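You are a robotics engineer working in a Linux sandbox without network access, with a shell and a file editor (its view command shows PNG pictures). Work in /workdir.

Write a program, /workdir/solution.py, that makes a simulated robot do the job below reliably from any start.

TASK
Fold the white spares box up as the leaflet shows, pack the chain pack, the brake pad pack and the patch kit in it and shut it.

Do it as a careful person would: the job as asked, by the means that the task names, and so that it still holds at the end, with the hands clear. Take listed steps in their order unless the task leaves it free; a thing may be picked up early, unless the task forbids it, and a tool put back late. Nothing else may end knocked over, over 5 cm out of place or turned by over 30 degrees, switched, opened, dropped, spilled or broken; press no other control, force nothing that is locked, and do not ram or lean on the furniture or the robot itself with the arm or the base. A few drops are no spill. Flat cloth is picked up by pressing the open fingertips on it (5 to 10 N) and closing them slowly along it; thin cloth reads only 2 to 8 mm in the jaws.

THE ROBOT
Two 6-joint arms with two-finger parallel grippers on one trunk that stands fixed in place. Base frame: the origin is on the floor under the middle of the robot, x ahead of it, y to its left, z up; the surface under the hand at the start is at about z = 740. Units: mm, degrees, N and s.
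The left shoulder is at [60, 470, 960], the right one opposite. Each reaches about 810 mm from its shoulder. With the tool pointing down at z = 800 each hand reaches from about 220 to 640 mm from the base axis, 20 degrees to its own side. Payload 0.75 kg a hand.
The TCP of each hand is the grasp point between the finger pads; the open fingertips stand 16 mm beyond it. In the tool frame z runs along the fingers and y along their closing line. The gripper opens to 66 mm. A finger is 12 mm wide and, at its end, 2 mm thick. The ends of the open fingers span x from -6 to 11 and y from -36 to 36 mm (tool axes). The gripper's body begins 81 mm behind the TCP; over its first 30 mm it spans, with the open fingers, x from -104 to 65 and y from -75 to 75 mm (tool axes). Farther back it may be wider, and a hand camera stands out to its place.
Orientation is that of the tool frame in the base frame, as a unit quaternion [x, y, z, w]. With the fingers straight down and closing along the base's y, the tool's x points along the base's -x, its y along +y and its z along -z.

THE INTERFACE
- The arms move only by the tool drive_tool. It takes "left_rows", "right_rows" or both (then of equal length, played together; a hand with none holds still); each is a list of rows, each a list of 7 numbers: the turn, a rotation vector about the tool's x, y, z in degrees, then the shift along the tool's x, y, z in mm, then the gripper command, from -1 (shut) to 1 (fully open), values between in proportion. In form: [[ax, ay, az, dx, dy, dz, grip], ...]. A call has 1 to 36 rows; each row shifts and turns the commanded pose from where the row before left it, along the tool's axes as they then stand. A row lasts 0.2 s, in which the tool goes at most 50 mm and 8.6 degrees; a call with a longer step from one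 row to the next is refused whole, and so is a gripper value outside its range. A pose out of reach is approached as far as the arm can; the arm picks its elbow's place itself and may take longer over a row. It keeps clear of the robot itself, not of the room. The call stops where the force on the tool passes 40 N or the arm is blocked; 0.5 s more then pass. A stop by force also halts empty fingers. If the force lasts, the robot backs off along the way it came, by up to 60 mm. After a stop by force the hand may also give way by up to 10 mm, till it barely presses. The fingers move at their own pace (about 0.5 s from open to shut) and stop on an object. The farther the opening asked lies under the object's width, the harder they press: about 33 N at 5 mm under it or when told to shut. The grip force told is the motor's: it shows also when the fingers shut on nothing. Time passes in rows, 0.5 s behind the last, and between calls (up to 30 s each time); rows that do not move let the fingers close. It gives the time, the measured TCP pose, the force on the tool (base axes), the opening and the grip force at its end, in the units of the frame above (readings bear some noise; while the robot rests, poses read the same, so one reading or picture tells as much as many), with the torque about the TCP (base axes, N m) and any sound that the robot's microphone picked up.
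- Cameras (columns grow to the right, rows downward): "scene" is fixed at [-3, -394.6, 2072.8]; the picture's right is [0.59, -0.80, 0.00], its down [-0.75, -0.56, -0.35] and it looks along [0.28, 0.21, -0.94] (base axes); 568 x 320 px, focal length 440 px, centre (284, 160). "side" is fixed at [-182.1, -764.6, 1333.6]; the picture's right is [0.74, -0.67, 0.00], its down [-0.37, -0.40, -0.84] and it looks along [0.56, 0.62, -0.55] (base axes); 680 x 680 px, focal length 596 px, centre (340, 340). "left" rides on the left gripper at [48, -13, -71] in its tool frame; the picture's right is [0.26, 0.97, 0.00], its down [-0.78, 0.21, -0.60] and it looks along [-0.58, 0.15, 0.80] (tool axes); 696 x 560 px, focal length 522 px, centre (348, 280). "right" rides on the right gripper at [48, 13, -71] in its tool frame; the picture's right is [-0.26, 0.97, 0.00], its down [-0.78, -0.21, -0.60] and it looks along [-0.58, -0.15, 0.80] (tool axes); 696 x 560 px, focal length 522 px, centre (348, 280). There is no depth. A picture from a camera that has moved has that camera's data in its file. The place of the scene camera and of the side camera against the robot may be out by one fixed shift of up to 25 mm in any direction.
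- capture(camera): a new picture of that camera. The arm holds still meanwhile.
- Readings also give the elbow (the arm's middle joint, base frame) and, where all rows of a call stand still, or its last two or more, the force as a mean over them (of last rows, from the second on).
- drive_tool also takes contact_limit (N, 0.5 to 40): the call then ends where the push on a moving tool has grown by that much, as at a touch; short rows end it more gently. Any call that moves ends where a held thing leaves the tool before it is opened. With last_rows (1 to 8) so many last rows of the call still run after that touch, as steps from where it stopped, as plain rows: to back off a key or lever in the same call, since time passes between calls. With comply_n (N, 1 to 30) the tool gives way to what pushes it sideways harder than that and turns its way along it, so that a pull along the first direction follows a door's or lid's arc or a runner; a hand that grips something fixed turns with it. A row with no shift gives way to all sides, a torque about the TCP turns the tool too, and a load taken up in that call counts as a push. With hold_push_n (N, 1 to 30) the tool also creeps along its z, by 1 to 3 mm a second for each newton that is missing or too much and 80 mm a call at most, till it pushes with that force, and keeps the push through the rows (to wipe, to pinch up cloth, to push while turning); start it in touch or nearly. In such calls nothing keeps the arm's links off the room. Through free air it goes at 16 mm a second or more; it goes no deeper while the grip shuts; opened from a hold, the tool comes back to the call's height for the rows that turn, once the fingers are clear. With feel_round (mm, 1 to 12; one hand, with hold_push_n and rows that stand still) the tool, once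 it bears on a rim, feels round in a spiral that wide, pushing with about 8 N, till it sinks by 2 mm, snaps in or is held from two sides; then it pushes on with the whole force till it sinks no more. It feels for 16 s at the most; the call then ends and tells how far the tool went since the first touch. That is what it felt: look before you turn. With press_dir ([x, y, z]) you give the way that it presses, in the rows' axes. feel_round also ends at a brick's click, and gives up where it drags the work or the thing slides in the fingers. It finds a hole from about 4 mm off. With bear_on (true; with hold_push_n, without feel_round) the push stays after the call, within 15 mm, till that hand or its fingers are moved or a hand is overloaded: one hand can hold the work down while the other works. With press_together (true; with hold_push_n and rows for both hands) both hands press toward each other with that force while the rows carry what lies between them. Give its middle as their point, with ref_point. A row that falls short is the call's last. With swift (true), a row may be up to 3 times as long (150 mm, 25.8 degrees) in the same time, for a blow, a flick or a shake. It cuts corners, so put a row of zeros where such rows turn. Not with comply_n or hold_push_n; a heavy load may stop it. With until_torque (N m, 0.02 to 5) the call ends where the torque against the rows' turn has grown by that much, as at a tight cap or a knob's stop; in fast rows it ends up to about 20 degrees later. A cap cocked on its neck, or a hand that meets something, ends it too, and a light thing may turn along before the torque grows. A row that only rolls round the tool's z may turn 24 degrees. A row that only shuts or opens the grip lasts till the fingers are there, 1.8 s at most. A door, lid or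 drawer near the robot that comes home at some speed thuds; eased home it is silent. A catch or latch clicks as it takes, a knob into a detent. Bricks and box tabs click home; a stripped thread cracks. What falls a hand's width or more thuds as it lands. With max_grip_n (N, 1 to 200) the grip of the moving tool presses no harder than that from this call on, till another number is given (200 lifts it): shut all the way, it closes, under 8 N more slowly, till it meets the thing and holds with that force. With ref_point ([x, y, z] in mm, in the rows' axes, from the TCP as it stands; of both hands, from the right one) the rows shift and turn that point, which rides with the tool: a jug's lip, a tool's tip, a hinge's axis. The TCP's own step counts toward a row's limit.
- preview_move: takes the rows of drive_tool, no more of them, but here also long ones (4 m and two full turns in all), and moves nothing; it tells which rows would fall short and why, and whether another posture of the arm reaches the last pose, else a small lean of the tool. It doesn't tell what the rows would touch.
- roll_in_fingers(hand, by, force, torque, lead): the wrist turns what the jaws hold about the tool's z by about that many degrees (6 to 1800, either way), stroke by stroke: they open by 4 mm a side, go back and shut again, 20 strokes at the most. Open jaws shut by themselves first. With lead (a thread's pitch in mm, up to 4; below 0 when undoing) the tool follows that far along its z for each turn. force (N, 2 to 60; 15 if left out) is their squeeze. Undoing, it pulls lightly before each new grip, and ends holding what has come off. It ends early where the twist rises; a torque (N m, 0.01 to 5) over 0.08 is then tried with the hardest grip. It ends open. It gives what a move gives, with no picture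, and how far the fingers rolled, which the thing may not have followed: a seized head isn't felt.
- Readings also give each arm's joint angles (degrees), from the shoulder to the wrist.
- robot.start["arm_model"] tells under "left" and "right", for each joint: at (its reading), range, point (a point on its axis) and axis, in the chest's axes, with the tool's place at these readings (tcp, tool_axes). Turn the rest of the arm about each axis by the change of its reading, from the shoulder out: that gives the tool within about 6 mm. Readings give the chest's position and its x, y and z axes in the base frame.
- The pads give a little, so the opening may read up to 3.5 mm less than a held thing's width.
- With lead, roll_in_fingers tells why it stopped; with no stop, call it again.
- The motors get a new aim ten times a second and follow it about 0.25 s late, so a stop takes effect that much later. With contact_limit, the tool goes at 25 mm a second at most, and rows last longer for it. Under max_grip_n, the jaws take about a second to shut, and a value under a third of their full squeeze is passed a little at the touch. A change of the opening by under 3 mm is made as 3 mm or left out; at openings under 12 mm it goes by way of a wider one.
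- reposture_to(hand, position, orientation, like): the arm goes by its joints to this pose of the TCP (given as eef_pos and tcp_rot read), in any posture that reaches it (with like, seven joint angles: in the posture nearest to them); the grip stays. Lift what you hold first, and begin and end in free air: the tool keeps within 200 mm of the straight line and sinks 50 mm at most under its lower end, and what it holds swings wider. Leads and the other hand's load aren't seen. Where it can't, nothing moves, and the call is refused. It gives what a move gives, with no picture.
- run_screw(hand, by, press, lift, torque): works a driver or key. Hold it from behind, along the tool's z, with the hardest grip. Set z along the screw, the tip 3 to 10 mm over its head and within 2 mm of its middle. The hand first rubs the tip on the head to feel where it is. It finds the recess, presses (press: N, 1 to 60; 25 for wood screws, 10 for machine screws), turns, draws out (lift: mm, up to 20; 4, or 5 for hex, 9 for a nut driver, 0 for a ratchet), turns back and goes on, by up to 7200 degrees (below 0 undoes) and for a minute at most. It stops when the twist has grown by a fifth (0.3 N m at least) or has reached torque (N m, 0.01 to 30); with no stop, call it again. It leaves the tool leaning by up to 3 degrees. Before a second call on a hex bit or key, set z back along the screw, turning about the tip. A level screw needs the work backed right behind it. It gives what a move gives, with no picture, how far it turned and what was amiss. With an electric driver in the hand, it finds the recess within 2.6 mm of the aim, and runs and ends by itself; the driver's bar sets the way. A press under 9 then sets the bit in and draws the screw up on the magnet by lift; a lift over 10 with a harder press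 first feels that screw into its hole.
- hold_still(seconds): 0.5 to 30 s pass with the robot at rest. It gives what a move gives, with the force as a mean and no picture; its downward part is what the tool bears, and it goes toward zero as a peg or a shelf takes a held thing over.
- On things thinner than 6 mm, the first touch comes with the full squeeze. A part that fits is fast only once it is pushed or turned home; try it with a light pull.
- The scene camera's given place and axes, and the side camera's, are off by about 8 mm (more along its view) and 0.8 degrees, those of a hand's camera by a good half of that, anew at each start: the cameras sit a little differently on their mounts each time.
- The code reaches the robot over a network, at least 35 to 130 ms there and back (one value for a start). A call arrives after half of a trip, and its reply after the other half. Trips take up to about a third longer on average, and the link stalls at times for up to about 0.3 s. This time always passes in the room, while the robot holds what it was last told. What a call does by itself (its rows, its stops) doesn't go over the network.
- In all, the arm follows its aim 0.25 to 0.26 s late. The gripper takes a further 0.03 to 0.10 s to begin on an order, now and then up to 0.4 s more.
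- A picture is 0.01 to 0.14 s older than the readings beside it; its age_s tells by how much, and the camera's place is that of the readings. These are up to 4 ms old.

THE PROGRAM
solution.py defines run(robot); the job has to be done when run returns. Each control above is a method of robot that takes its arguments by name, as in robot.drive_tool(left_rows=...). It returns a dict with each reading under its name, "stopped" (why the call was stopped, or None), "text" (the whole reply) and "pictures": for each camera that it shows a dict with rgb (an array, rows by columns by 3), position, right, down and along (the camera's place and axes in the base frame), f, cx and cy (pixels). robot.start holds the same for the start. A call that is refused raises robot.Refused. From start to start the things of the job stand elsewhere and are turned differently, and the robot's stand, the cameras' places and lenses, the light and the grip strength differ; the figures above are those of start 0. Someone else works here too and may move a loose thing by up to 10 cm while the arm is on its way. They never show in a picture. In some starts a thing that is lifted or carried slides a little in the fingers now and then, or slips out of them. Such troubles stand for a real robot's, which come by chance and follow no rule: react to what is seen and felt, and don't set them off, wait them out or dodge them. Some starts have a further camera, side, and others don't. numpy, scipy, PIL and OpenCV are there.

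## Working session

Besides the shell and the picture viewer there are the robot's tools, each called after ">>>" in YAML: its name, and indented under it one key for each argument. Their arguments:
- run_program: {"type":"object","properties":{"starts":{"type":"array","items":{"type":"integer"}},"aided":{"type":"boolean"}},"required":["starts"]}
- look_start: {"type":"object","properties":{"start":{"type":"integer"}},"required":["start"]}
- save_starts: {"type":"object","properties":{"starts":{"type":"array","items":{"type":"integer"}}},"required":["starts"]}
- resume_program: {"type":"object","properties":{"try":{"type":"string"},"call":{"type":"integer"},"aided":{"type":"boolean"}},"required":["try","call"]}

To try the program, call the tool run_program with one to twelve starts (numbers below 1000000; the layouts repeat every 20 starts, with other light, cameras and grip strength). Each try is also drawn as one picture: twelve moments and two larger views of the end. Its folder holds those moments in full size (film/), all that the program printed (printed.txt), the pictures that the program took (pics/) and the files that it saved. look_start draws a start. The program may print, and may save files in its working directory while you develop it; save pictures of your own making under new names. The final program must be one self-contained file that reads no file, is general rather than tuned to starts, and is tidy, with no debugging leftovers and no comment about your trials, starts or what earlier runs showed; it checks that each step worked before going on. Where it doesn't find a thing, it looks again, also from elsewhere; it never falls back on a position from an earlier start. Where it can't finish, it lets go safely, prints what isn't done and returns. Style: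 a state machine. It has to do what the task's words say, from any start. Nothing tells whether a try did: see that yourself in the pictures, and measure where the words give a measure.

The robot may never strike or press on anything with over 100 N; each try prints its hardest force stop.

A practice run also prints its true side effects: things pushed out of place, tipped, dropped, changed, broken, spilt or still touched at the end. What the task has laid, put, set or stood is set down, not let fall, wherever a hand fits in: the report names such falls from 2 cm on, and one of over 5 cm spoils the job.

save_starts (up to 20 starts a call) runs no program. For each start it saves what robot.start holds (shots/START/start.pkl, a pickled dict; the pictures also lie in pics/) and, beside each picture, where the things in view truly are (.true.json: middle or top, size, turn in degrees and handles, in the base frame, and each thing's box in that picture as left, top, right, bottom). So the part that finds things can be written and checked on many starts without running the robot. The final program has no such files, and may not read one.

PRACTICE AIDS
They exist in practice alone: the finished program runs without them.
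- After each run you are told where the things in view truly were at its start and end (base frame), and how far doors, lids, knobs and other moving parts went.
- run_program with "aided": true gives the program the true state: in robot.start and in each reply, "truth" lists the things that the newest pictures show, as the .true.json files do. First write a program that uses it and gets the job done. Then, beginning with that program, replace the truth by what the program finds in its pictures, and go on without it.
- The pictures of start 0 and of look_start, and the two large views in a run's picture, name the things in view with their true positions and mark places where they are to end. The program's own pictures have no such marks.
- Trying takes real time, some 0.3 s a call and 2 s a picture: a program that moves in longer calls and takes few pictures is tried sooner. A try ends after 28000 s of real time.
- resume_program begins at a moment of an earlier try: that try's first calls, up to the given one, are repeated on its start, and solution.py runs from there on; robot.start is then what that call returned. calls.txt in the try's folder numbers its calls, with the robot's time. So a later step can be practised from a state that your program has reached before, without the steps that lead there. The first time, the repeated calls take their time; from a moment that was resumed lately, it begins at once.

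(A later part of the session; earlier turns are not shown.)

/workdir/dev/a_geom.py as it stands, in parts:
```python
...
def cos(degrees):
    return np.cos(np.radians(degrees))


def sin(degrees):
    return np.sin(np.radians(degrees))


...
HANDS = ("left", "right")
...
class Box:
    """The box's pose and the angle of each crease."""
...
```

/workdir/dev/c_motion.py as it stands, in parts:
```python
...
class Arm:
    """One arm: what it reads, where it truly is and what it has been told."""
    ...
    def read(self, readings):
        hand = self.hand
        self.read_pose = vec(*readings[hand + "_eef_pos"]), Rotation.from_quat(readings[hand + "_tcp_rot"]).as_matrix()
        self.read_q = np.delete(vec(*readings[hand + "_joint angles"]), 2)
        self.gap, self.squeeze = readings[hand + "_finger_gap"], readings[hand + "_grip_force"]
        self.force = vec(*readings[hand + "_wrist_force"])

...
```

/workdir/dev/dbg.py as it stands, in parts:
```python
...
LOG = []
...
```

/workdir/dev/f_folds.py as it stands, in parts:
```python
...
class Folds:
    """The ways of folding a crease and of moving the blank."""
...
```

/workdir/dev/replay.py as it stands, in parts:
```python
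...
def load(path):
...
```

```bash
cd /workdir/dev; cat b_vision.py
```

```text
# ---------------------------------------------------------------- pictures

def sample(image, pixels, order=1):
    return map_coordinates(image, [pixels[..., 1] - 0.5, pixels[..., 0] - 0.5], order=order, cval=np.nan)


class View:
    """A picture with its camera's pose, which is uncertain by `doubt` (mm, degrees) about `pivot`."""

    def __init__(self, picture, R, position, pivot=None, doubt=(3.0, 0.5)):
        self.rgb = picture["rgb"].astype(np.float32)
        self.f, self.centre = picture["f"], vec(picture["cx"], picture["cy"])
        self.R0, self.position0 = R, np.asarray(position, float)
        self.pivot = self.position0 if pivot is None else pivot
        self.doubt = np.repeat(np.asarray(doubt, float), 3)
        self.hidden = np.zeros(self.rgb.shape[:2], np.float32)
        self.card = cv2.GaussianBlur(np.log(self.rgb[..., 2] + 25), (0, 0), 0.8)
        self.correct(np.zeros(6))

    def correct(self, error):
        self.error = error
        turn = from_rotvec(error[3:])
        self.R = turn @ self.R0
        self.position = self.pivot + turn @ (self.position0 - self.pivot) + error[:3]

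    def project(self, points):
        c = (points - self.position) @ self.R
        return self.centre + self.f * c[..., :2] / np.maximum(c[..., 2:], 1.0)

    def on_plane(self, pixels, z):
        pixels = (np.asarray(pixels, float) - self.centre) / self.f
        rays = np.concatenate([pixels, np.ones(pixels.shape[:-1] + (1,))], -1) @ self.R.T
        return self.position + rays * (z - self.position[2]) / rays[..., 2:]

    def hide(self, parts, margin):
        """Marks what these convex parts cover."""
        mask = np.zeros(self.hidden.shape, np.uint8)
        for part in parts:
            depth = (part - self.position) @ self.R[:, 2] - 8
            ahead, behind = np.flatnonzero(depth > 0), np.flatnonzero(depth <= 0)
            if len(ahead):
                cuts = [part[i] + (part[j] - part[i]) * depth[i] / (depth[i] - depth[j]) for i in ahead for j in behind]
                pixels = self.project(np.vstack([part[ahead], *cuts])).clip(-2e4, 2e4)
                cv2.fillConvexPoly(mask, cv2.convexHull(pixels.astype(np.int32)), 1)
        self.hidden = np.maximum(self.hidden, cv2.dilate(mask, np.ones((2 * margin + 1,) * 2, np.uint8)))

    def shows(self, pixels):
        return sample(self.hidden, pixels, 0) == 0


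def edge_peaks(image, pixels, normals, reach, polarity):
    """The three strongest steps along each normal: their offsets and strengths."""
    offsets = np.arange(-reach - 1, reach + 1.1, 0.5 if reach < 12 else 1.0)
    step = offsets[1] - offsets[0]
    slope = np.gradient(sample(image, pixels[:, None] + normals[:, None] * offsets[:, None]), step, axis=1)
    slope = np.nan_to_num(np.where(polarity[:, None] == 0, abs(slope), slope * polarity[:, None]))
    before, here, after = slope[:, :-2], slope[:, 1:-1], slope[:, 2:]
    peaks = np.where((here > before) & (here >= after) & (here > 0), here, 0)
    best = np.argsort(-peaks, axis=1)[:, :3]
    before, here, after, strength = (np.take_along_axis(a, best, 1) for a in (before, here, after, peaks))
    shift = 0.5 * (before - after) / np.minimum(before - 2 * here + after, -1e-9)
    return offsets[1:-1][best] + step * shift.clip(-1, 1), strength


# ---------------------------------------------------------------- where a hand's camera really sits

MOUNT = {hand: (frame(vec(-0.5772, -0.153 * s, 0.8021), vec(-0.7753, -0.2057 * s, -0.5971)), vec(48.1, 12.7 * s, -70.7))
         for hand, s in MIRROR.items()}
FINGER_EDGES = [((5.8, 0.18, 16.68), (-0.7, 0.08, 16.48)), ((7.8, 3.1, 14.7), (13.7, 14.7, -13.3)),
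                ((-3.1, 0.3, 14.0), (-14.7, 3.5, -18.6))]


def find_mount(hand, picture, gap):
    """The camera's pose in the tool frame, from the outlines of the open fingers, and the share that fits."""
    t = np.linspace(0, 1, 12)[:, None]
    points = np.vstack([np.add(a, np.subtract(b, a) * t) for a, b in FINGER_EDGES]) + (0, gap / 2, 0)
    along = np.repeat([unit(np.subtract(b, a)) for a, b in FINGER_EDGES], len(t), 0)
    points, along = (np.vstack([a * (1, -1, 1), a]) for a in (points, along))
    view = View(picture, *MOUNT[hand], doubt=(3.5, 0.4))
    bright = cv2.GaussianBlur(np.log(view.rgb.max(2) + 25), (0, 0), 0.8)
    pixels = view.project(points)
    middles = np.repeat(pixels.reshape(2, -1, 2).mean(1), len(points) // 2, 0)
    normals = unit((view.project(points + 0.1 * along) - pixels)[:, ::-1] * (-1, 1))
    normals *= np.sign(((pixels - middles) * normals).sum(1))[:, None]
    coarse = cv2.GaussianBlur(bright, (0, 0), 2.5)
    shifts = cuboid(*[np.arange(-12, 12.1, 1.0)] * 3)
    tried = view.project(points[::2] - shifts[:, None])
    steps = np.nan_to_num(sample(coarse, tried + 4 * normals[::2]) - sample(coarse, tried - 4 * normals[::2]))
    view.correct(np.r_[shifts[np.tanh(3 * steps).sum(1).argmax()], 0, 0, 0])
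    for reach in (10, 5, 3):
        pixels = view.project(points)
        offsets, strength = edge_peaks(bright, pixels, normals, reach, np.ones(len(points)))
        found = pixels + normals * offsets[:, :1]
        for _ in range(4):
            miss = ((found - view.project(points)) * normals).sum(1)
            weight = (strength[:, 0] > 0.02) / (1 + (4 * miss / reach) ** 2) ** 2 / 0.4 ** 2
            J = view_jacobian(view, points, pixel_gradient(view, points, normals))
            H = J.T @ (J * weight[:, None]) + np.diag(view.doubt ** -2)
            view.correct(view.error + np.linalg.solve(H, J.T @ (weight * miss) - view.error / view.doubt ** 2))
    return (view.R, view.position), np.mean((abs(miss) < 1.2) & (strength[:, 0] > 0.02))


def pixel_gradient(view, points, normals):
    """How far each point's picture moves along its normal when the point moves."""
    c = (points - view.position) @ view.R
    inward = -(normals * c[:, :2]).sum(1) / c[:, 2]
    return np.column_stack([normals, inward]) * (view.f / c[:, 2:]) @ view.R.T


def view_jacobian(view, points, gradient):
    return -np.hstack([gradient, np.radians(np.cross(points - view.pivot, gradient))])


# ---------------------------------------------------------------- fitting the box to pictures

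def make_edge_points():
    """Points along the panels' outlines: panel, flat place, outward direction and the crease they lie on, if any."""
    rows = []
    for index, (name, (_, _, _, outline)) in enumerate(PANELS.items()):
        creases = [c for c in CREASES if c == name or PANELS[c][0] == name]
        for loop in [outline] + (SLOTS if name == "base" else []):
            for a, b in zip(loop, np.roll(loop, -1, 0)):
                length, along = np.linalg.norm(b - a), unit(b - a)
                on = [c for c in creases if max(abs(np.cross(vec(*p, CARD / 2) - PANELS[c][1], PANELS[c][2])[2])
                                                for p in (a, b)) < 0.1]
                if length > 8:
                    for t in np.linspace(3, length - 3, max(2, int(length / 5))):
                        rows.append((index, *(a + along * t), along[1], -along[0], CREASES.index(on[0]) if on else -1))
    rows = np.array(rows)
    flat = np.column_stack([rows[:, 1:3], np.full(len(rows), CARD / 2)])
    return rows[:, 0].astype(int), flat, np.column_stack([rows[:, 3:5], np.zeros(len(rows))]), rows[:, 5].astype(int)


EDGE_PANEL, EDGE_FLAT, EDGE_OUT, EDGE_CREASE = make_edge_points()


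def carries(crease, panel):
    return panel is not None and (panel == crease or carries(crease, PANELS[panel][0]))


CARRIED = {crease: np.array([carries(crease, panel) for panel in PANELS]) for crease in CREASES}


def inside(outline, points):
    a, b = outline, np.roll(outline, -1, 0)
    x, y = points[:, :1], points[:, 1:2]
    crosses = (a[:, 1] > y) != (b[:, 1] > y)
    return (crosses & (x < a[:, 0] + (y - a[:, 1]) * (b[:, 0] - a[:, 0]) / (b[:, 1] - a[:, 1] + 1e-9))).sum(1) % 2 == 1


def first_hit(box, eye, targets):
    """For each ray from the eye through a target: how far beyond the target it meets card, and which panel."""
    distance = np.linalg.norm(targets - eye, axis=1)
    rays = (targets - eye) / distance[:, None]
    nearest, which = np.full(len(targets), np.inf), np.full(len(targets), -1)
    for index, (name, (R, t)) in enumerate(box.placed.items()):
        start, local = (eye - t) @ R, rays @ R
        outline = PANELS[name][3]
        for w in (0, CARD):
            length = (w - start[2]) / np.where(abs(local[:, 2]) < 1e-6, 1e-6, local[:, 2])
            spot = start[:2] + local[:, :2] * length[:, None]
            hit = (length > 0) & (length < nearest) & (spot > outline.min(0)).all(1) & (spot < outline.max(0)).all(1)
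            hit[hit] = inside(outline, spot[hit])
            if name == "base":
                hit[hit] = ~(inside(SLOTS[0], spot[hit]) | inside(SLOTS[1], spot[hit]))
            nearest[hit], which[hit] = length[hit], index
    return nearest - distance, which


def place(box, panels, flat):
    R, t = (np.array(a)[panels] for a in zip(*box.placed.values()))
    return np.einsum("nij,nj->ni", R, flat) + t


class Edges:
    """The outlines of the box's faces that a view should show."""

    def __init__(self, box, view, everywhere=False):
        panel, flat, out, crease = EDGE_PANEL, EDGE_FLAT, EDGE_OUT, EDGE_CREASE
        middle = place(box, panel, flat)
        outward = place(box, panel, flat + out) - middle
        up = place(box, panel, flat + EZ) - middle
        to_eye = unit(view.position - middle)
        facing = (up * to_eye).sum(1)
        flat = flat + EZ * (np.sign(facing) * CARD / 2)[:, None]
        points = place(box, panel, flat)
        pixels = view.project(points)
        keep = (abs(facing) > 0.06) & ((points - view.position) @ view.R[:, 2] > 20) & (crease < 0)
        keep &= everywhere | view.shows(pixels)
        panel, flat, points, pixels, outward, up, to_eye = (a[keep] for a in (panel, flat, points, pixels, outward, up, to_eye))
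        normals = unit((view.project(points + np.cross(up, outward)) - pixels)[:, ::-1] * (-1, 1))
        normals *= np.sign(((view.project(points + outward) - pixels) * normals).sum(1))[:, None]
        clear = first_hit(box, view.position, points - 0.6 * outward)[0] > -1.0
        across = unit(outward - to_eye * (outward * to_eye).sum(1)[:, None])
        beyond, behind = first_hit(box, view.position, points + 1.2 * across)
        cut_face = (outward * to_eye).sum(1) > 0.3
        clear &= beyond > -2.0
        clear &= (behind < 0) | (behind == panel) | (beyond > 4) | cut_face
        self.polarity = np.where((behind < 0) | cut_face, -1, 0)[clear]
        self.panel, self.flat, self.points, self.outward, self.pixels, self.normals = (
            a[clear] for a in (panel, flat, points, across, pixels, normals))


def box_jacobian(box, panels, points, gradient):
    columns = [gradient, np.radians(np.cross(points - box.origin, gradient))]
    for name in CREASES:
        point, axis = box.crease(name)
        columns.append(np.radians((np.cross(axis, points - point) * gradient).sum(1)) * CARRIED[name][panels])
    return np.column_stack(columns)


def search_bench(box, view, reach, turn, step):
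    """The place on the bench, within this reach and turn, where the box's outline fits the picture best."""
    edges = Edges(box, view, everywhere=True)
    chosen = np.flatnonzero(edges.polarity)
    chosen = chosen[::max(1, len(chosen) // 120)]
    points, outward = edges.points[chosen] - box.origin, edges.outward[chosen]
    depth = max(100.0, (box.origin - view.position) @ view.R[:, 2])
    blurred = cv2.GaussianBlur(view.card, (0, 0), max(0.8, 0.45 * step * view.f / depth))
    blurred[view.hidden > 0] = np.nan
    offsets = np.arange(-(reach // step), reach // step + 1) * step
    shifts = cuboid(offsets, offsets, (0,))
    best = (-np.inf, None)
    turn_step = step / 3.5
    for angle in np.arange(-(turn // turn_step), turn // turn_step + 1) * turn_step:
        R = rot(EZ, angle)
        within, without = (sample(blurred, view.project(box.origin + (points + side * outward) @ R.T + shifts[:, None]), 0)
                           for side in (-step, step))
        scores = np.nan_to_num(np.tanh(4 * (within - without)) - 0.25).sum(1)
        if scores.max() > best[0]:
            best = (scores.max(), vec(*shifts[scores.argmax(), :2], angle))
    return best[1]


BOX_VALUES = Box.POSE + CREASES
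CAMERAS = HANDS + ("scene", "side")
OF_CAMERA = {name: slice(len(BOX_VALUES) + 6 * k, len(BOX_VALUES) + 6 * k + 6) for k, name in enumerate(CAMERAS)}


def box_of(values):
    return Box(**dict(zip(BOX_VALUES, values)))


class Fit:
    """Refines a belief (the box's values and the cameras' errors, with their covariance) on one picture's edges.

    `basis` turns a change of the camera's six values into a change of the view's pose.
    """

    def __init__(self, values, covariance, view, camera, basis, start, reaches):
        count, own = len(values), OF_CAMERA[camera]
        prior = np.diag(np.r_[np.zeros(count), view.doubt ** -2.0])
        prior[:count, :count] = np.linalg.inv(covariance)
        x = np.r_[start - values, np.zeros(6)]
        self.box = box_of(start)
        view.correct(basis @ x[own])
        for reach in reaches:
            edges = Edges(self.box, view)
            offsets, strength = edge_peaks(view.card, edges.pixels, edges.normals, reach, edges.polarity)
            ends = edges.pixels[:, None] + edges.normals[:, None] * offsets[..., None]
            strength = np.where(view.shows(ends), np.clip((strength - 0.006) / 0.03, 0, 1), 0)
            slack = 0.4 * view.f / np.linalg.norm(edges.points - view.position, axis=1)
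            for scale in reach * vec(0.6, 0.45, 0.33, 0.25, 0.2):
                points = place(self.box, edges.panel, edges.flat)
                misses = offsets - ((view.project(points) - edges.pixels) * edges.normals).sum(1)[:, None]
                spread = np.hypot(scale, slack)
                weights = strength / (1 + (misses / spread[:, None]) ** 2) ** 2
                best = weights.argmax(1)[:, None]
                miss, weight, seen = (np.take_along_axis(a, best, 1)[:, 0] for a in (misses, weights, strength))
                weight = weight / (2 * spread) ** 2
                gradient = pixel_gradient(view, points, edges.normals)
                J = np.zeros((len(points), count + 6))
                J[:, :len(BOX_VALUES)] = box_jacobian(self.box, edges.panel, points, gradient)
                J[:, count:] = view_jacobian(view, points, gradient)
                J[:, own] = J[:, count:] @ basis
                H = prior + J.T @ (J * weight[:, None])
                x = x + np.linalg.solve(H, J.T @ (weight * miss) - prior @ x)
                self.box = box_of(values + x[:count])
                view.correct(basis @ x[own] + x[count:])
        self.values, self.covariance = values + x[:count], np.linalg.inv(H)[:count, :count]
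        self.edges, self.hit = edges, (abs(miss) < 1.0 + 1.5 * slack) & (seen > 0.1)
        self.surprise = x @ prior @ x
        outline = edges.polarity != 0
        self.count = int(self.hit[outline].sum())
        self.share = self.count / max(1, outline.sum())

    def support(self, panel):
        """How many edge points of what hangs on this crease were found, and how many were looked for."""
        hit = self.hit[CARRIED[panel][self.edges.panel]]
        return int(hit.sum()), len(hit)
```

```bash
cd /workdir/dev; cat dbg.py; cat build.sh; cat replay.py; cat mont.py; ls ../runs; ls ../runs/032_start0 | head -80
```

```text
# ---- development helpers
import base64, json, pickle, time, zlib
from PIL import Image
np.set_printoptions(suppress=True, precision=1, linewidth=200)
TRUE_NAMES = {'front wall': 'front', 'wall top': 'rim', 'inner wall': 'inner', 'back wall': 'back', 'lid': 'lid', 'lid flap': 'flap',
              'left side': 'far side', 'right side': 'near side', 'left front ear': 'far front ear', 'left back ear': 'far back ear',
              'right front ear': 'near front ear', 'right back ear': 'near back ear', 'left lid wing': 'far wing', 'right lid wing': 'near wing'}
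SHORT = {n: ''.join(w[0] for w in n.split()).upper() if ' ' in n else n for n in CREASES}
def true_values(things):
    v = {}; piv = {}
    for t in things or []:
        n = t['name'].replace('white spares box', '').strip()
        if n == '' and 'centre' in t:
            v.update(x=t['centre'][0], y=t['centre'][1], yaw=wrap(t['yaw'] + 180), tilt=t['tilt'])
        elif n in TRUE_NAMES: v[TRUE_NAMES[n]] = t['now']; piv[TRUE_NAMES[n]] = np.array(t['pivot'])
    if 'x' in v and not v['tilt']:
        b = Box(**{k: x for k, x in v.items() if k != 'tilt'})
        P = [(b.crease(n)[0][:2], p[:2], b.crease(n)[1][:2]) for n, p in piv.items() if n in ('front', 'back', 'far side', 'near side') or
             (abs(v.get('back', 9)) + abs(v.get('lid', 9)) < 1 and n in ('lid', 'flap', 'far wing', 'near wing'))]
        A = [[1, 0, 0], [0, 1, 0], [0, 0, 1]]; y = [0, 0, 0]
        for m, p, a in P:
            d = m - b.origin[:2]
            for nrm in [vec(-a[1], a[0])] + ([a] if abs((p - m) @ a) < 3 else []):
                A.append([*nrm, np.radians(nrm @ (-d[1], d[0]))]); y.append((p - m) @ nrm)
        s = np.linalg.lstsq(np.array(A), np.array(y), rcond=None)[0]
        v['x'] += s[0]; v['y'] += s[1]; v['yaw'] += s[2]
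    return v
def brief(v):
    return ' '.join(f"{SHORT.get(k,k)}={x:.0f}" for k, x in v.items() if k in ('x', 'y', 'yaw') or (k not in ('z','roll','pitch') and abs(x) > 1.5))
def overlay(view, fit, name=None):
    im = np.ascontiguousarray((view.rgb * np.where(view.hidden > 0, .7, 1)[..., None]).astype(np.uint8))
    e, hit = fit.edges, fit.hit
    for i, q in enumerate(view.project(place(fit.box, e.panel, e.flat))):
        c = ((255, 0, 0) if e.polarity[i] else (255, 0, 255)) if not hit[i] else (0, 200, 0) if e.polarity[i] else (0, 120, 255)
        cv2.circle(im, (int(q[0]), int(q[1])), 2 if view.rgb.shape[0] > 400 else 0, c, -1)
    if name: Image.fromarray(im).save(name)
    return im


class Spy:
    """Wraps the robot: keeps the newest truth and counts calls."""
    def __init__(s, robot):
        s.r = robot; s.start = robot.start; s.Refused = robot.Refused; s.T = {}; s.last = robot.start; s.things = {}; s.n = 0; s.pic = None
        s.see(robot.start)
    def see(s, reply):
        s.fresh = true_values(reply.get('truth')); s.T.update(s.fresh)
        for t in reply.get('truth') or []: s.things[t['name']] = t
        return reply
    def capture(s, camera): s.n += 1; r = s.see(s.r.capture(camera=camera)); s.pic = r['pictures'][camera]; return r
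    def drive_tool(s, **k): s.n += 1; s.last = s.see(s.r.drive_tool(**k)); return s.last
    def hold_still(s, **k): s.n += 1; s.last = s.see(s.r.hold_still(**k)); return s.last
    def reposture_to(s, **k): s.n += 1; s.last = s.see(s.r.reposture_to(**k)); return s.last
    def __getattr__(s, n): return getattr(s.r, n)

def state_of(job):
    S = job.sight
    return dict(n=job.body.robot.n, T=dict(job.body.robot.T), sight={k: copy.deepcopy(v) for k, v in S.__dict__.items() if k not in ('body', 'look')},
                job={k: copy.deepcopy(v) for k, v in job.__dict__.items() if isinstance(v, (dict, list, set, int, float, str, tuple, np.ndarray)) and k not in ('arms',)},
                arms={h: {k: (dict(v.__dict__) if k == 'aim' else copy.deepcopy(v)) for k, v in a.__dict__.items()} for h, a in job.body.arms.items()})
def load_state(job, st):
    job.body.robot.n = st['n']; job.body.robot.T = {**st['T'], **job.body.robot.T}; job.sight.__dict__.update(st['sight']); job.__dict__.update(st['job'])
    for h, a in job.body.arms.items():
        for k, v in st['arms'][h].items():
            if k == 'aim': a.aim.__dict__.update(v)
            else: setattr(a, k, v)
def checkpoint(job, name):
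    pickle.dump(state_of(job), open(f'ck_{name}.pkl', 'wb')); print(f'== {name} @{job.body.robot.n} t={job.body.robot.last["time_s"]:.0f}', brief(job.body.robot.T))
def restore(job):
    if 'CKPT' in globals(): load_state(job, pickle.loads(zlib.decompress(base64.b64decode(CKPT)))); return True
def take_truth(job):
    S = job.sight
    for k, x in job.body.robot.T.items():
        if k in ('x', 'y', 'yaw'):
            if abs(S.box[k] - x) > (4 if k != 'yaw' else 1.5) or S.doubt(k) > 3: S.expect(k, x, 3 if k != 'yaw' else 1)
        elif k != 'tilt' and (abs(S.box[k] - x) > 1 or S.doubt(k) > 2): S.expect(k, x, 1.5)
def watch(job, fix=True):
    """Logs each look; with the truth at hand, (fix) starts it from the truth, and reports its errors."""
    S, r, look = job.sight, job.body.robot, job.sight.look
    def spy_look(camera, *a, **k):
        st = state_of(job); capture = r.capture; shot = capture(camera=camera); r.capture = lambda camera: shot
        if fix and r.n > 4: take_truth(job)
        try: fit = look(camera, *a, **k)
        finally: del r.capture
        pic = {k: (cv2.imencode('.png', v)[1] if k == 'rgb' else v) for k, v in r.pic.items()}
        pickle.dump(dict(state=st, camera=camera, args=(a, k), pic=pic, T=dict(r.T), ok=bool(fit)), open(f'look_{r.n:03d}.pkl', 'wb'))
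        err = {k: S.box[k] - x for k, x in r.T.items() if k != 'tilt' and abs(S.box[k] - x) > max(4 if k in 'xy' else 1.2 if k == 'yaw' else 4, 3 * S.doubt(k))}
        if not fit or err: log(f'<{r.n}{camera[0]}', 'NOFIT' if not fit else ' '.join(f'{SHORT.get(k,k)}{x:+.0f}' for k, x in err.items()), '>')
        return fit or (fix and bool(r.T))
    S.look = spy_look
LOG = []
def log(*a): LOG.append(' '.join(str(x) for x in a))
def flush(*a): print(*a, *LOG); LOG.clear()
def where(self, H, name):
    arm = self.arms['right']; d = arm.pose().tip(H.inner) - H.origin
    log(f"{self.body.robot.T.get(name, -1):.0f}/g{arm.gap:.0f}/N{arm.squeeze:.0f}/A{d@H.out:.0f}/F{arm.force[2]:.0f}")
#!/bin/bash
# build.sh extra.py [checkpoint.pkl]
cd /workdir/dev; cat [a-h]_*.py dbg.py $1 > ../solution.py
if [ -n "$2" ]; then python3 - $2 <<'P' >> ../solution.py
import sys,base64,zlib,pickle
d=open('/workdir/runs/'+sys.argv[1],'rb').read(); print('CKPT =',base64.b64encode(zlib.compress(d))); print('resume at call',pickle.loads(d)['n'],file=sys.stderr)
P
fi
python3 -m py_compile ../solution.py
"""replay.py out.png run/look_NNN.pkl ... : refits logged looks offline and draws them"""
import sys,glob,types
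src=''.join(open(f).read() for f in sorted(glob.glob('/workdir/dev/[a-h]_*.py'))+['/workdir/dev/dbg.py']); exec(compile(src,'sol','exec'))
def load(path):
    d=pickle.load(open(path if path.startswith('/') else '/workdir/runs/'+path,'rb')); st=d['state']
    pic=dict(d['pic']); pic['rgb']=cv2.imdecode(pic['rgb'],1)
    robot=types.SimpleNamespace(T={},capture=lambda camera:{'pictures':{camera:pic}})
    body=types.SimpleNamespace(robot=robot,arms={})
    for h in HANDS:
        a=Arm.__new__(Arm); a.aim=Pose.__new__(Pose); body.arms[h]=a
    S=Sight.__new__(Sight); S.body=body
    job=types.SimpleNamespace(body=body,sight=S); load_state(job,st)
    return S,d
def errors(box,T): return ' '.join(f'{SHORT.get(k,k)}{box[k]-x:+.1f}' for k,x in T.items() if k!='tilt' and abs(box[k]-x)>(0.9 if k in('x','y') else .4 if k=='yaw' else 1.5))
if __name__=='__main__':
    ims=[]
    for p in sys.argv[2:]:
        S,d=load(p); keep=[]; F=S.fit
        def fit(camera,view,*a,**k):
            f=F(camera,view,*a,**k); keep.append((view,f)); return f
        S.fit=fit; before=errors(S.box,d['T']); ok=S.look(d['camera'],*d['args'][0],**d['args'][1]); view,f=keep[-1]
        if ok: view,f=[k for k in keep if k[1] is ok][0]
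        print(p,'ok' if ok else 'NO',f.count,round(f.share,2),round(f.surprise),'| before',before,'| after',errors(f.box,d['T']))
        ims.append(cv2.resize(overlay(view,f),(696,560)) if view.rgb.shape[0]>400 else cv2.resize(overlay(view,f),(696,560),interpolation=cv2.INTER_NEAREST))
    while len(ims)%2: ims.append(ims[0]*0)
    Image.fromarray(np.vstack([np.hstack(ims[i:i+2]) for i in range(0,len(ims),2)])).save(sys.argv[1])
import sys
from PIL import Image, ImageDraw
def mont(files,out,cols=3,rot=0,scale=1.0):
    ims=[Image.open(f).convert('RGB').rotate(rot) for f in files]
    ims=[i.resize((int(i.width*scale),int(i.height*scale)),Image.LANCZOS) for i in ims]
    w=max(i.width for i in ims);h=max(i.height for i in ims)
    W=Image.new('RGB',(w*cols,h*((len(ims)+cols-1)//cols)))
    for k,i in enumerate(ims):
        ImageDraw.Draw(i).text((3,3),files[k].split('/')[-1],fill=(255,255,0))
        W.paste(i,((k%cols)*w,(k//cols)*h))
    W.save(out)
if __name__=='__main__':
    mont(sys.argv[5:],sys.argv[1],int(sys.argv[2]),int(sys.argv[3]),float(sys.argv[4]))
002_start0
003_start0
004_start0
005_start0
006_start0
007_start0
008_start0
009_start0
010_start0
011_start0
012_start0
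013_start0
014_start0
015_start0
016_start0
017_start20
017_start40
017_start60
018_start20
018_start60
019_start0
020_start0
021_start0
022_start0
022_start3
023_start0
024_start0
024_start3
025_start0
025_start3
026_start0
026_start3
027_start3
028_start3
029_start3
030_start3
031_start3
032_start0
calls.txt
ck_ears.pkl
ck_sides.pkl
ck_survey.pkl
film
film.png
look_001.pkl
look_004.pkl
look_008.pkl
look_010.pkl
look_012.pkl
look_015.pkl
look_017.pkl
look_019.pkl
look_021.pkl
look_026.pkl
look_032.pkl
look_038.pkl
look_044.pkl
look_050.pkl
look_056.pkl
look_064.pkl
look_070.pkl
look_076.pkl
look_082.pkl
look_088.pkl
look_095.pkl
look_103.pkl
look_111.pkl
look_119.pkl
pics
printed.txt
solution.py
```

View /workdir/runs/032_start0/film.png

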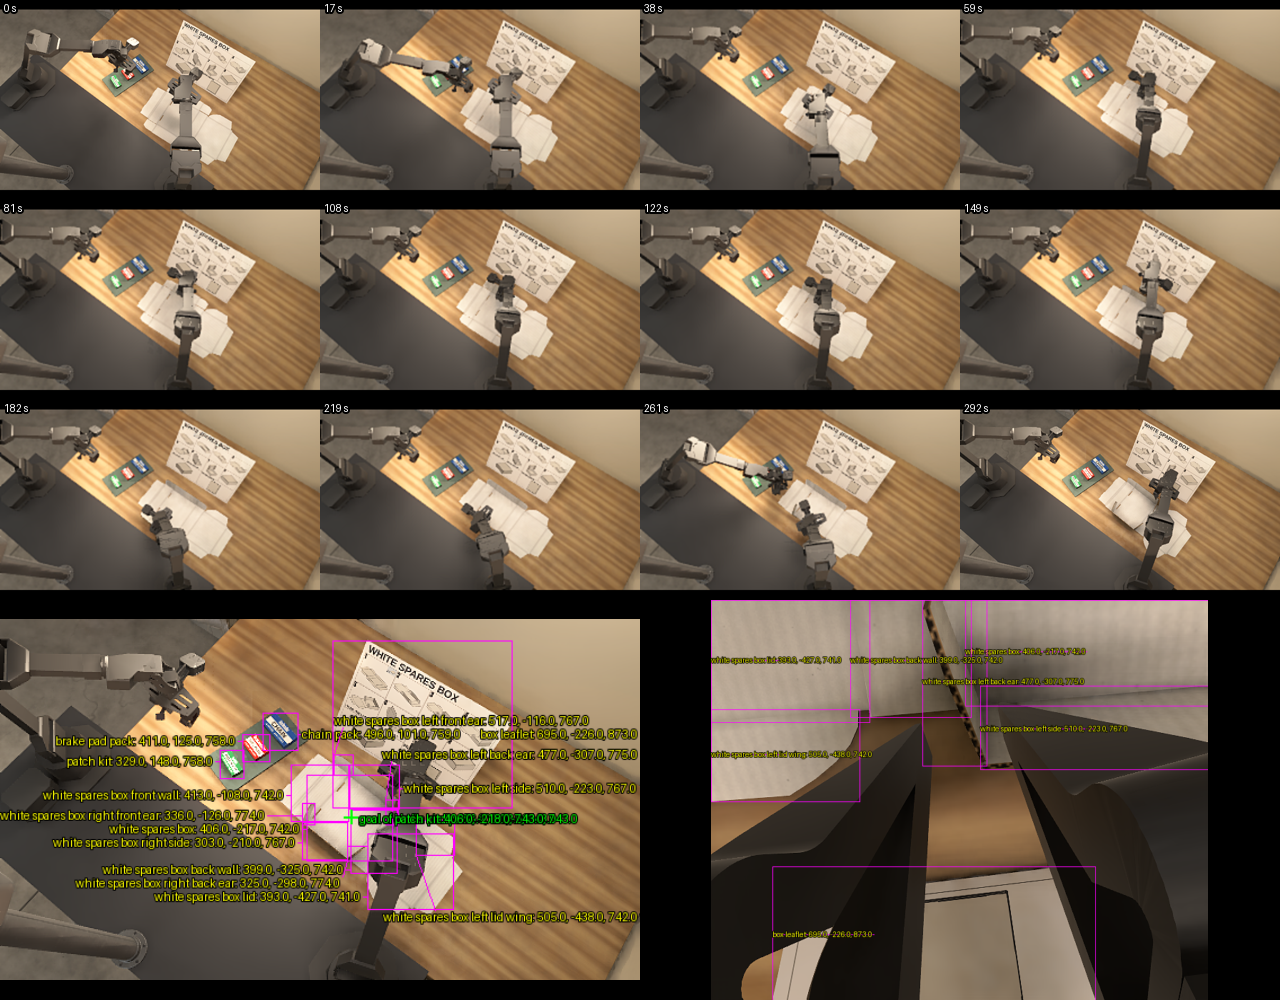

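```bash
cd /workdir; cat runs/032_start0/printed.txt; ls start0/pics; cat start0/pics/000_scene.true.json 2>/dev/null | head -5; python3 - <<'E'
import json,glob
for t in json.load(open(sorted(glob.glob('/workdir/shots/0/pics/*scene*.true.json'))[0])) if isinstance(json.load(open(sorted(glob.glob('/workdir/shots/0/pics/*scene*.true.json'))[0])),list) else json.load(open(sorted(glob.glob('/workdir/shots/0/pics/*scene*.true.json'))[0])).get('things'):
    print(json.dumps(t)[:330])
E
```

```text
== survey @19 t=38 x=374 y=-262 yaw=4
shove [ 392. -222.] -> x=392 y=-225 yaw=4 [8 0 ] <21r NOFIT >
thumb far side -> 0.1 [92 0 -1 0 ] -0:g?61 0/g60/N9/A-8/F17 0/g47/N0/A-8/F18
thumb far side -> 3.8 [92 0 -1 0 ] -0:g?61 0/g61/N10/A-8/F19 4/g48/N0/A-8/F20
thumb far side -> 20.7 [92 0 -1 0 ] 4:g?62 4/g60/N10/A-8/F18 48/g49/N6/A-3/F15
thumb far side -> 36.4 [92 0 -1 0 ] 21:g?62 21/g61/N10/A-14/F20 77/g47/N8/A-10/F17
thumb far side -> 67.3 [93 0 -1 0 ] 36:g?62 50/g50/N5/A-20/F22 132/g16/N0/A-21/F20
pinch far side -> 73.8 [123 0 -1 0 ] 90/g2/N33/A1/F5 138/g2/N33/A-13/F10
carry 400.0 -> x=391 y=-224 yaw=1 FS=74 [10 1 0 -1 0 ] g1.8
thumb near side -> 22.3 [45 0 1 0 ] -0:g?61 0/g60/N10/A-7/F24 50/g53/N8/A-3/F23
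thumb near side -> 45.1 [45 0 1 0 ] 22:g?62 23/g59/N10/A-13/F25 90/g43/N0/A-12/F21
thumb near side -> 71.9 [45 0 1 0 ] 45:g?61 58/g49/N4/A-25/F20 140/g16/N9/A-25/F34
pinch near side -> 75.2 [61 0 1 0 ] 89/g2/N32/A-2/F2 139/g2/N32/A-18/F9
== sides @93 t=220 x=404 y=-225 yaw=-1 FS=73 NS=75
hold_ left -> None [4 30 0 ]
fold_ far front ear -> -1.2 !! the place is out of reach
fold_ near front ear -> 75.0 [88 78 -1 ] g1.8 148 g1.8
fold_ near back ear -> 74.4 [99 78 1 ] g1.8 146 g1.8
fold_ far back ear -> 74.5 [88 78 1 ] g1.8 146 g1.8
== ears @128 t=292 x=406 y=-217 yaw=-4 FS=74 NS=76 FBE=74 NFE=75 NBE=74
000_left.json
000_left.png
000_right.json
000_right.png
000_scene.json
000_scene.png
000_side.json
000_side.png
{"name": "white spares box", "centre": [374.0, -262.0, 741.0], "size": [193.0, 163.0, 3.0], "yaw": -176.0, "tilt": 0, "foot_top_z": [740.0, 743.0], "box": [277, 162, 354, 226]}
{"name": "chain pack", "centre": [496.0, 101.0, 759.0], "size": [105.0, 52.0, 20.0], "yaw": -104.0, "tilt": 0, "foot_top_z": [749.0, 769.0], "box": [233, 83, 264, 116]}
{"name": "white spares box inside", "top": [374.0, -264.0, 743.0], "size": [166.0, 126.0], "yaw": -176.0}
{"name": "brake pad pack", "centre": [411.0, 125.0, 758.0], "size": [70.0, 48.0, 18.0], "yaw": -108.0, "tilt": 0, "foot_top_z": [749.0, 767.0], "box": [215, 102, 239, 126]}
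{"name": "patch kit", "centre": [329.0, 148.0, 758.0], "size": [75.0, 36.0, 19.0], "yaw": -111.0, "tilt": 0, "foot_top_z": [749.0, 768.0], "box": [195, 116, 216, 141]}
{"name": "spares board", "centre": [411.0, 125.0, 744.0], "size": [140.0, 280.0, 9.0], "yaw": -106.0, "tilt": 0, "foot_top_z": [740.0, 749.0], "box": [181, 78, 273, 155]}
{"name": "white spares box front wall", "centre": [367.0, -154.0, 741.0], "moves": "turns", "axis": [1.0, 0.07, 0.0], "pivot": [368.0, -181.0, 741.0], "now": -0.0, "shut_open": [90.0, 0.0], "box": [263, 145, 308, 202]}
{"name": "white spares box left side", "centre": [497.0, -254.0, 741.0], "moves": "turns", "axis": [0.07, -1.0, 0.0], "pivot": [470.0, -256.0, 741.0], "now": 0.0, "shut_open": [90.0, 0.0], "box": [339, 153, 361, 179]}
{"name": "white spares box back wall", "centre": [381.0, -370.0, 741.0], "moves": "turns", "axis": [-1.0, -0.07, 0.0], "pivot": [380.0, -344.0, 741.0], "now": -0.0, "shut_open": [90.0, 0.0], "box": [341, 180, 369, 227]}
{"name": "white spares box right side", "centre": [251.0, -271.0, 741.0], "moves": "turns", "axis": [-0.07, 1.0, 0.0], "pivot": [278.0, -269.0, 741.0], "now": 0.0, "shut_open": [90.0, 0.0], "box": [269, 203, 315, 239]}
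{"name": "white spares box wall top", "centre": [365.0, -124.0, 741.0], "moves": "turns", "axis": [1.0, 0.07, 0.0], "pivot": [365.0, -128.0, 741.0], "now": -0.0, "shut_open": [90.0, 0.0], "box": [262, 145, 295, 193]}
{"name": "white spares box inner wall", "centre": [363.0, -95.0, 741.0], "handles": [[361.0, -77.0, 741.0]], "moves": "turns", "axis": [1.0, 0.07, 0.0], "pivot": [364.0, -121.0, 741.0], "now": -0.0, "shut_open": [90.0, 0.0], "box": [249, 138, 294, 192]}
{"name": "white spares box left front ear", "centre": [489.0, -146.0, 741.0], "handles": [[477.0, -125.0, 741.0]], "moves": "turns", "axis": [1.0, 0.07, 0.0], "pivot": [492.0, -176.0, 741.0], "now": -0.0, "shut_open": [90.0, 0.0]}
{"name": "white spares box left back ear", "centre": [504.0, -361.0, 741.0], "handles": [[495.0, -384.0, 741.0]], "moves": "turns", "axis": [-1.0, -0.07, 0.0], "pivot": [503.0, -332.0, 741.0], "now": 0.0, "shut_open": [90.0, 0.0], "box": [354, 166, 376, 188]}
{"name": "white spares box right front ear", "centre": [244.0, -163.0, 741.0], "handles": [[247.0, -140.0, 741.0]], "moves": "turns", "axis": [1.0, 0.07, 0.0], "pivot": [245.0, -193.0, 741.0], "now": -0.0, "shut_open": [90.0, 0.0], "box": [255, 194, 277, 216]}
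{"name": "white spares box right back ear", "centre": [259.0, -378.0, 741.0], "handles": [[265.0, -400.0, 741.0]], "moves": "turns", "axis": [-1.0, -0.07, 0.0], "pivot": [256.0, -349.0, 741.0], "now": 0.0, "shut_open": [90.0, 0.0]}
```

```bash
cd /workdir/dev; cat > scan.py <<'E'
"""offline reach scans: cost(op,args,box)"""
import sys,glob,types
src=''.join(open(f).read() for f in sorted(glob.glob('/workdir/dev/[a-h]_*.py'))+['/workdir/dev/dbg.py']); exec(compile(src,'sol','exec'))
class Got(Exception): pass
def arm(h):
    a=Arm.__new__(Arm); a.hand=h; return a
def cost(op,args,box):
    F=Folds.__new__(Folds); F.arms={h:arm(h) for h in HANDS}; F.sight=types.SimpleNamespace(box=box)
    def travel(*a): raise Got()
    F.body=types.SimpleNamespace(travel=travel,work=None); LOG.clear()
    try: getattr(F,op)(*args)
    except Got: return LOG[-1].strip('[] ')
    except Setback: return '-'
def table(ops,base,xs,ys,yaws=(0,)):
    for x in xs:
        for y in ys:
            for yaw in yaws:
                print(x,y,yaw,' | '.join(cost(op,a,Box(**{**base,'x':x,'y':y,'yaw':yaw})).ljust(14) for op,*a in ops))
E
cat > s1.py <<'E'
exec(open('scan.py').read())
table([('fold_ear',n) for n in ('far front ear','near front ear','near back ear','far back ear')]+[('hold_down','left',(0,172),'inner',12,(30,20,38))],{'far side':74,'near side':75},(360,375,390),(-220,-240,-260),(0,))
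E
time python3 s1.py
```

```text
360 -220 0 108 86 -1      | 89 78 -1       | 105 86 1       | 87 78 1        | 4 30 0        
360 -240 0 98 86 -1       | 90 78 -1       | 104 86 1       | 87 78 1        | 4 30 0        
360 -260 0 87 78 -1       | 90 78 -1       | 102 78 1       | 87 78 1        | 4 30 0        
375 -220 0 138 86 -1      | 89 78 -1       | 103 86 1       | 87 78 1        | 4 30 0        
375 -240 0 107 86 -1      | 89 78 -1       | 103 86 1       | 87 78 1        | 4 30 0        
375 -260 0 98 86 -1       | 90 78 -1       | 98 78 1        | 87 78 1        | 4 30 0        
390 -220 0 -              | 88 78 -1       | 102 86 1       | 87 78 1        | 4 30 0        
390 -240 0 138 86 -1      | 89 78 -1       | 97 78 1        | 87 78 1        | 4 30 0        
390 -260 0 108 86 -1      | 89 78 -1       | 96 78 1        | 87 78 1        | 4 30 0        
real	0m2.406s
user	0m2.335s
sys	0m0.083s
```

```bash
cd /workdir/dev; cat > s2.py <<'E'
import json,glob,numpy as np
for s in range(20):
    T={}
    for f in glob.glob(f'/workdir/shots/{s}/pics/*.true.json'):
        d=json.load(open(f)); d=d if isinstance(d,list) else d['things']
        for t in d: T[t['name']]=t
    def corners(t):
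        a=np.radians(t['yaw']); R=np.array([[np.cos(a),-np.sin(a)],[np.sin(a),np.cos(a)]])
        return np.array([t['centre'][:2]+R@(np.array([i,j])*t['size'][:2]/2) for i,j in((1,1),(1,-1),(-1,-1),(-1,1))])
    b=corners(T['spares board']); low=b[np.argsort(b[:,1])[:2]]; low=low[np.argsort(low[:,0])]
    P=[T[n] for n in('chain pack','brake pad pack','patch kit')]
    L=T.get('box leaflet')
    print(s,'box',T['white spares box']['centre'][:2],int((T['white spares box']['yaw']+360)%360-180),'board edge',low.round().astype(int).tolist(),'packs',[(int(p['centre'][0]),int(p['centre'][1]),int(p['yaw'])) for p in P],'miny',int(min(corners(p)[:,1].min() for p in P)),'leaf',L and L['centre'][:2],L and L.get('yaw'))
E
python3 s2.py
```

```text
0 box [374.0, -262.0] 4 board edge [[257, 96], [526, 19]] packs [(496, 101, -104), (411, 125, -108), (329, 148, -111)] miny 43 leaf None None
1 box [431.0, -94.0] -28 board edge [[253, 221], [530, 186]] packs [(488, 261, -96), (400, 273, -99), (316, 284, -103)] miny 206 leaf None None
2 box [361.0, -222.0] 5 board edge [[254, 16], [530, 64]] packs [(466, 124, -79), (380, 109, -82), (296, 95, -86)] miny 56 leaf None None
3 box [412.0, -222.0] -6 board edge [[234, 40], [513, 69]] packs [(454, 134, -82), (366, 124, -86), (282, 115, -89)] miny 77 leaf None None
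4 box [393.0, -241.0] 11 board edge [[259, -21], [535, 27]] packs [(471, 88, -78), (385, 72, -82), (301, 57, -85)] miny 18 leaf None None
5 box [453.0, -96.0] 11 board edge [[247, 206], [526, 182]] packs [(480, 256, -94), (393, 264, -97), (308, 272, -101)] miny 201 leaf None None
6 box [384.0, -226.0] -4 board edge [[265, 13], [542, -26]] packs [(500, 50, -97), (413, 63, -100), (329, 75, -104)] miny -5 leaf None None
7 box [358.0, -241.0] 1 board edge [[244, 91], [504, -14]] packs [(481, 70, -110), (400, 103, -114), (321, 134, -117)] miny 11 leaf None None
8 box [397.0, -220.0] -4 board edge [[230, 51], [509, 22]] packs [(465, 96, -95), (377, 106, -98), (293, 116, -102)] miny 41 leaf None None
9 box [362.0, -261.0] 3 board edge [[240, -8], [516, 40]] packs [(453, 101, -79), (366, 85, -82), (282, 71, -85)] miny 32 leaf None None
10 box [368.0, -241.0] 19 board edge [[211, 79], [478, -3]] packs [(449, 78, -106), (365, 105, -109), (284, 130, -113)] miny 20 leaf None None
11 box [398.0, -257.0] 0 board edge [[244, 25], [524, 25]] packs [(472, 95, -88), (384, 95, -92), (299, 95, -95)] miny 41 leaf [656.0, -284.0] -91.0Traceback (most recent call last):
  File "/workdir/dev/s2.py", line 10, in <module>
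    b=corners(T['spares board']); low=b[np.argsort(b[:,1])[:2]]; low=low[np.argsort(low[:,0])]
              ~^^^^^^^^^^^^^^^^
KeyError: 'spares board'
```

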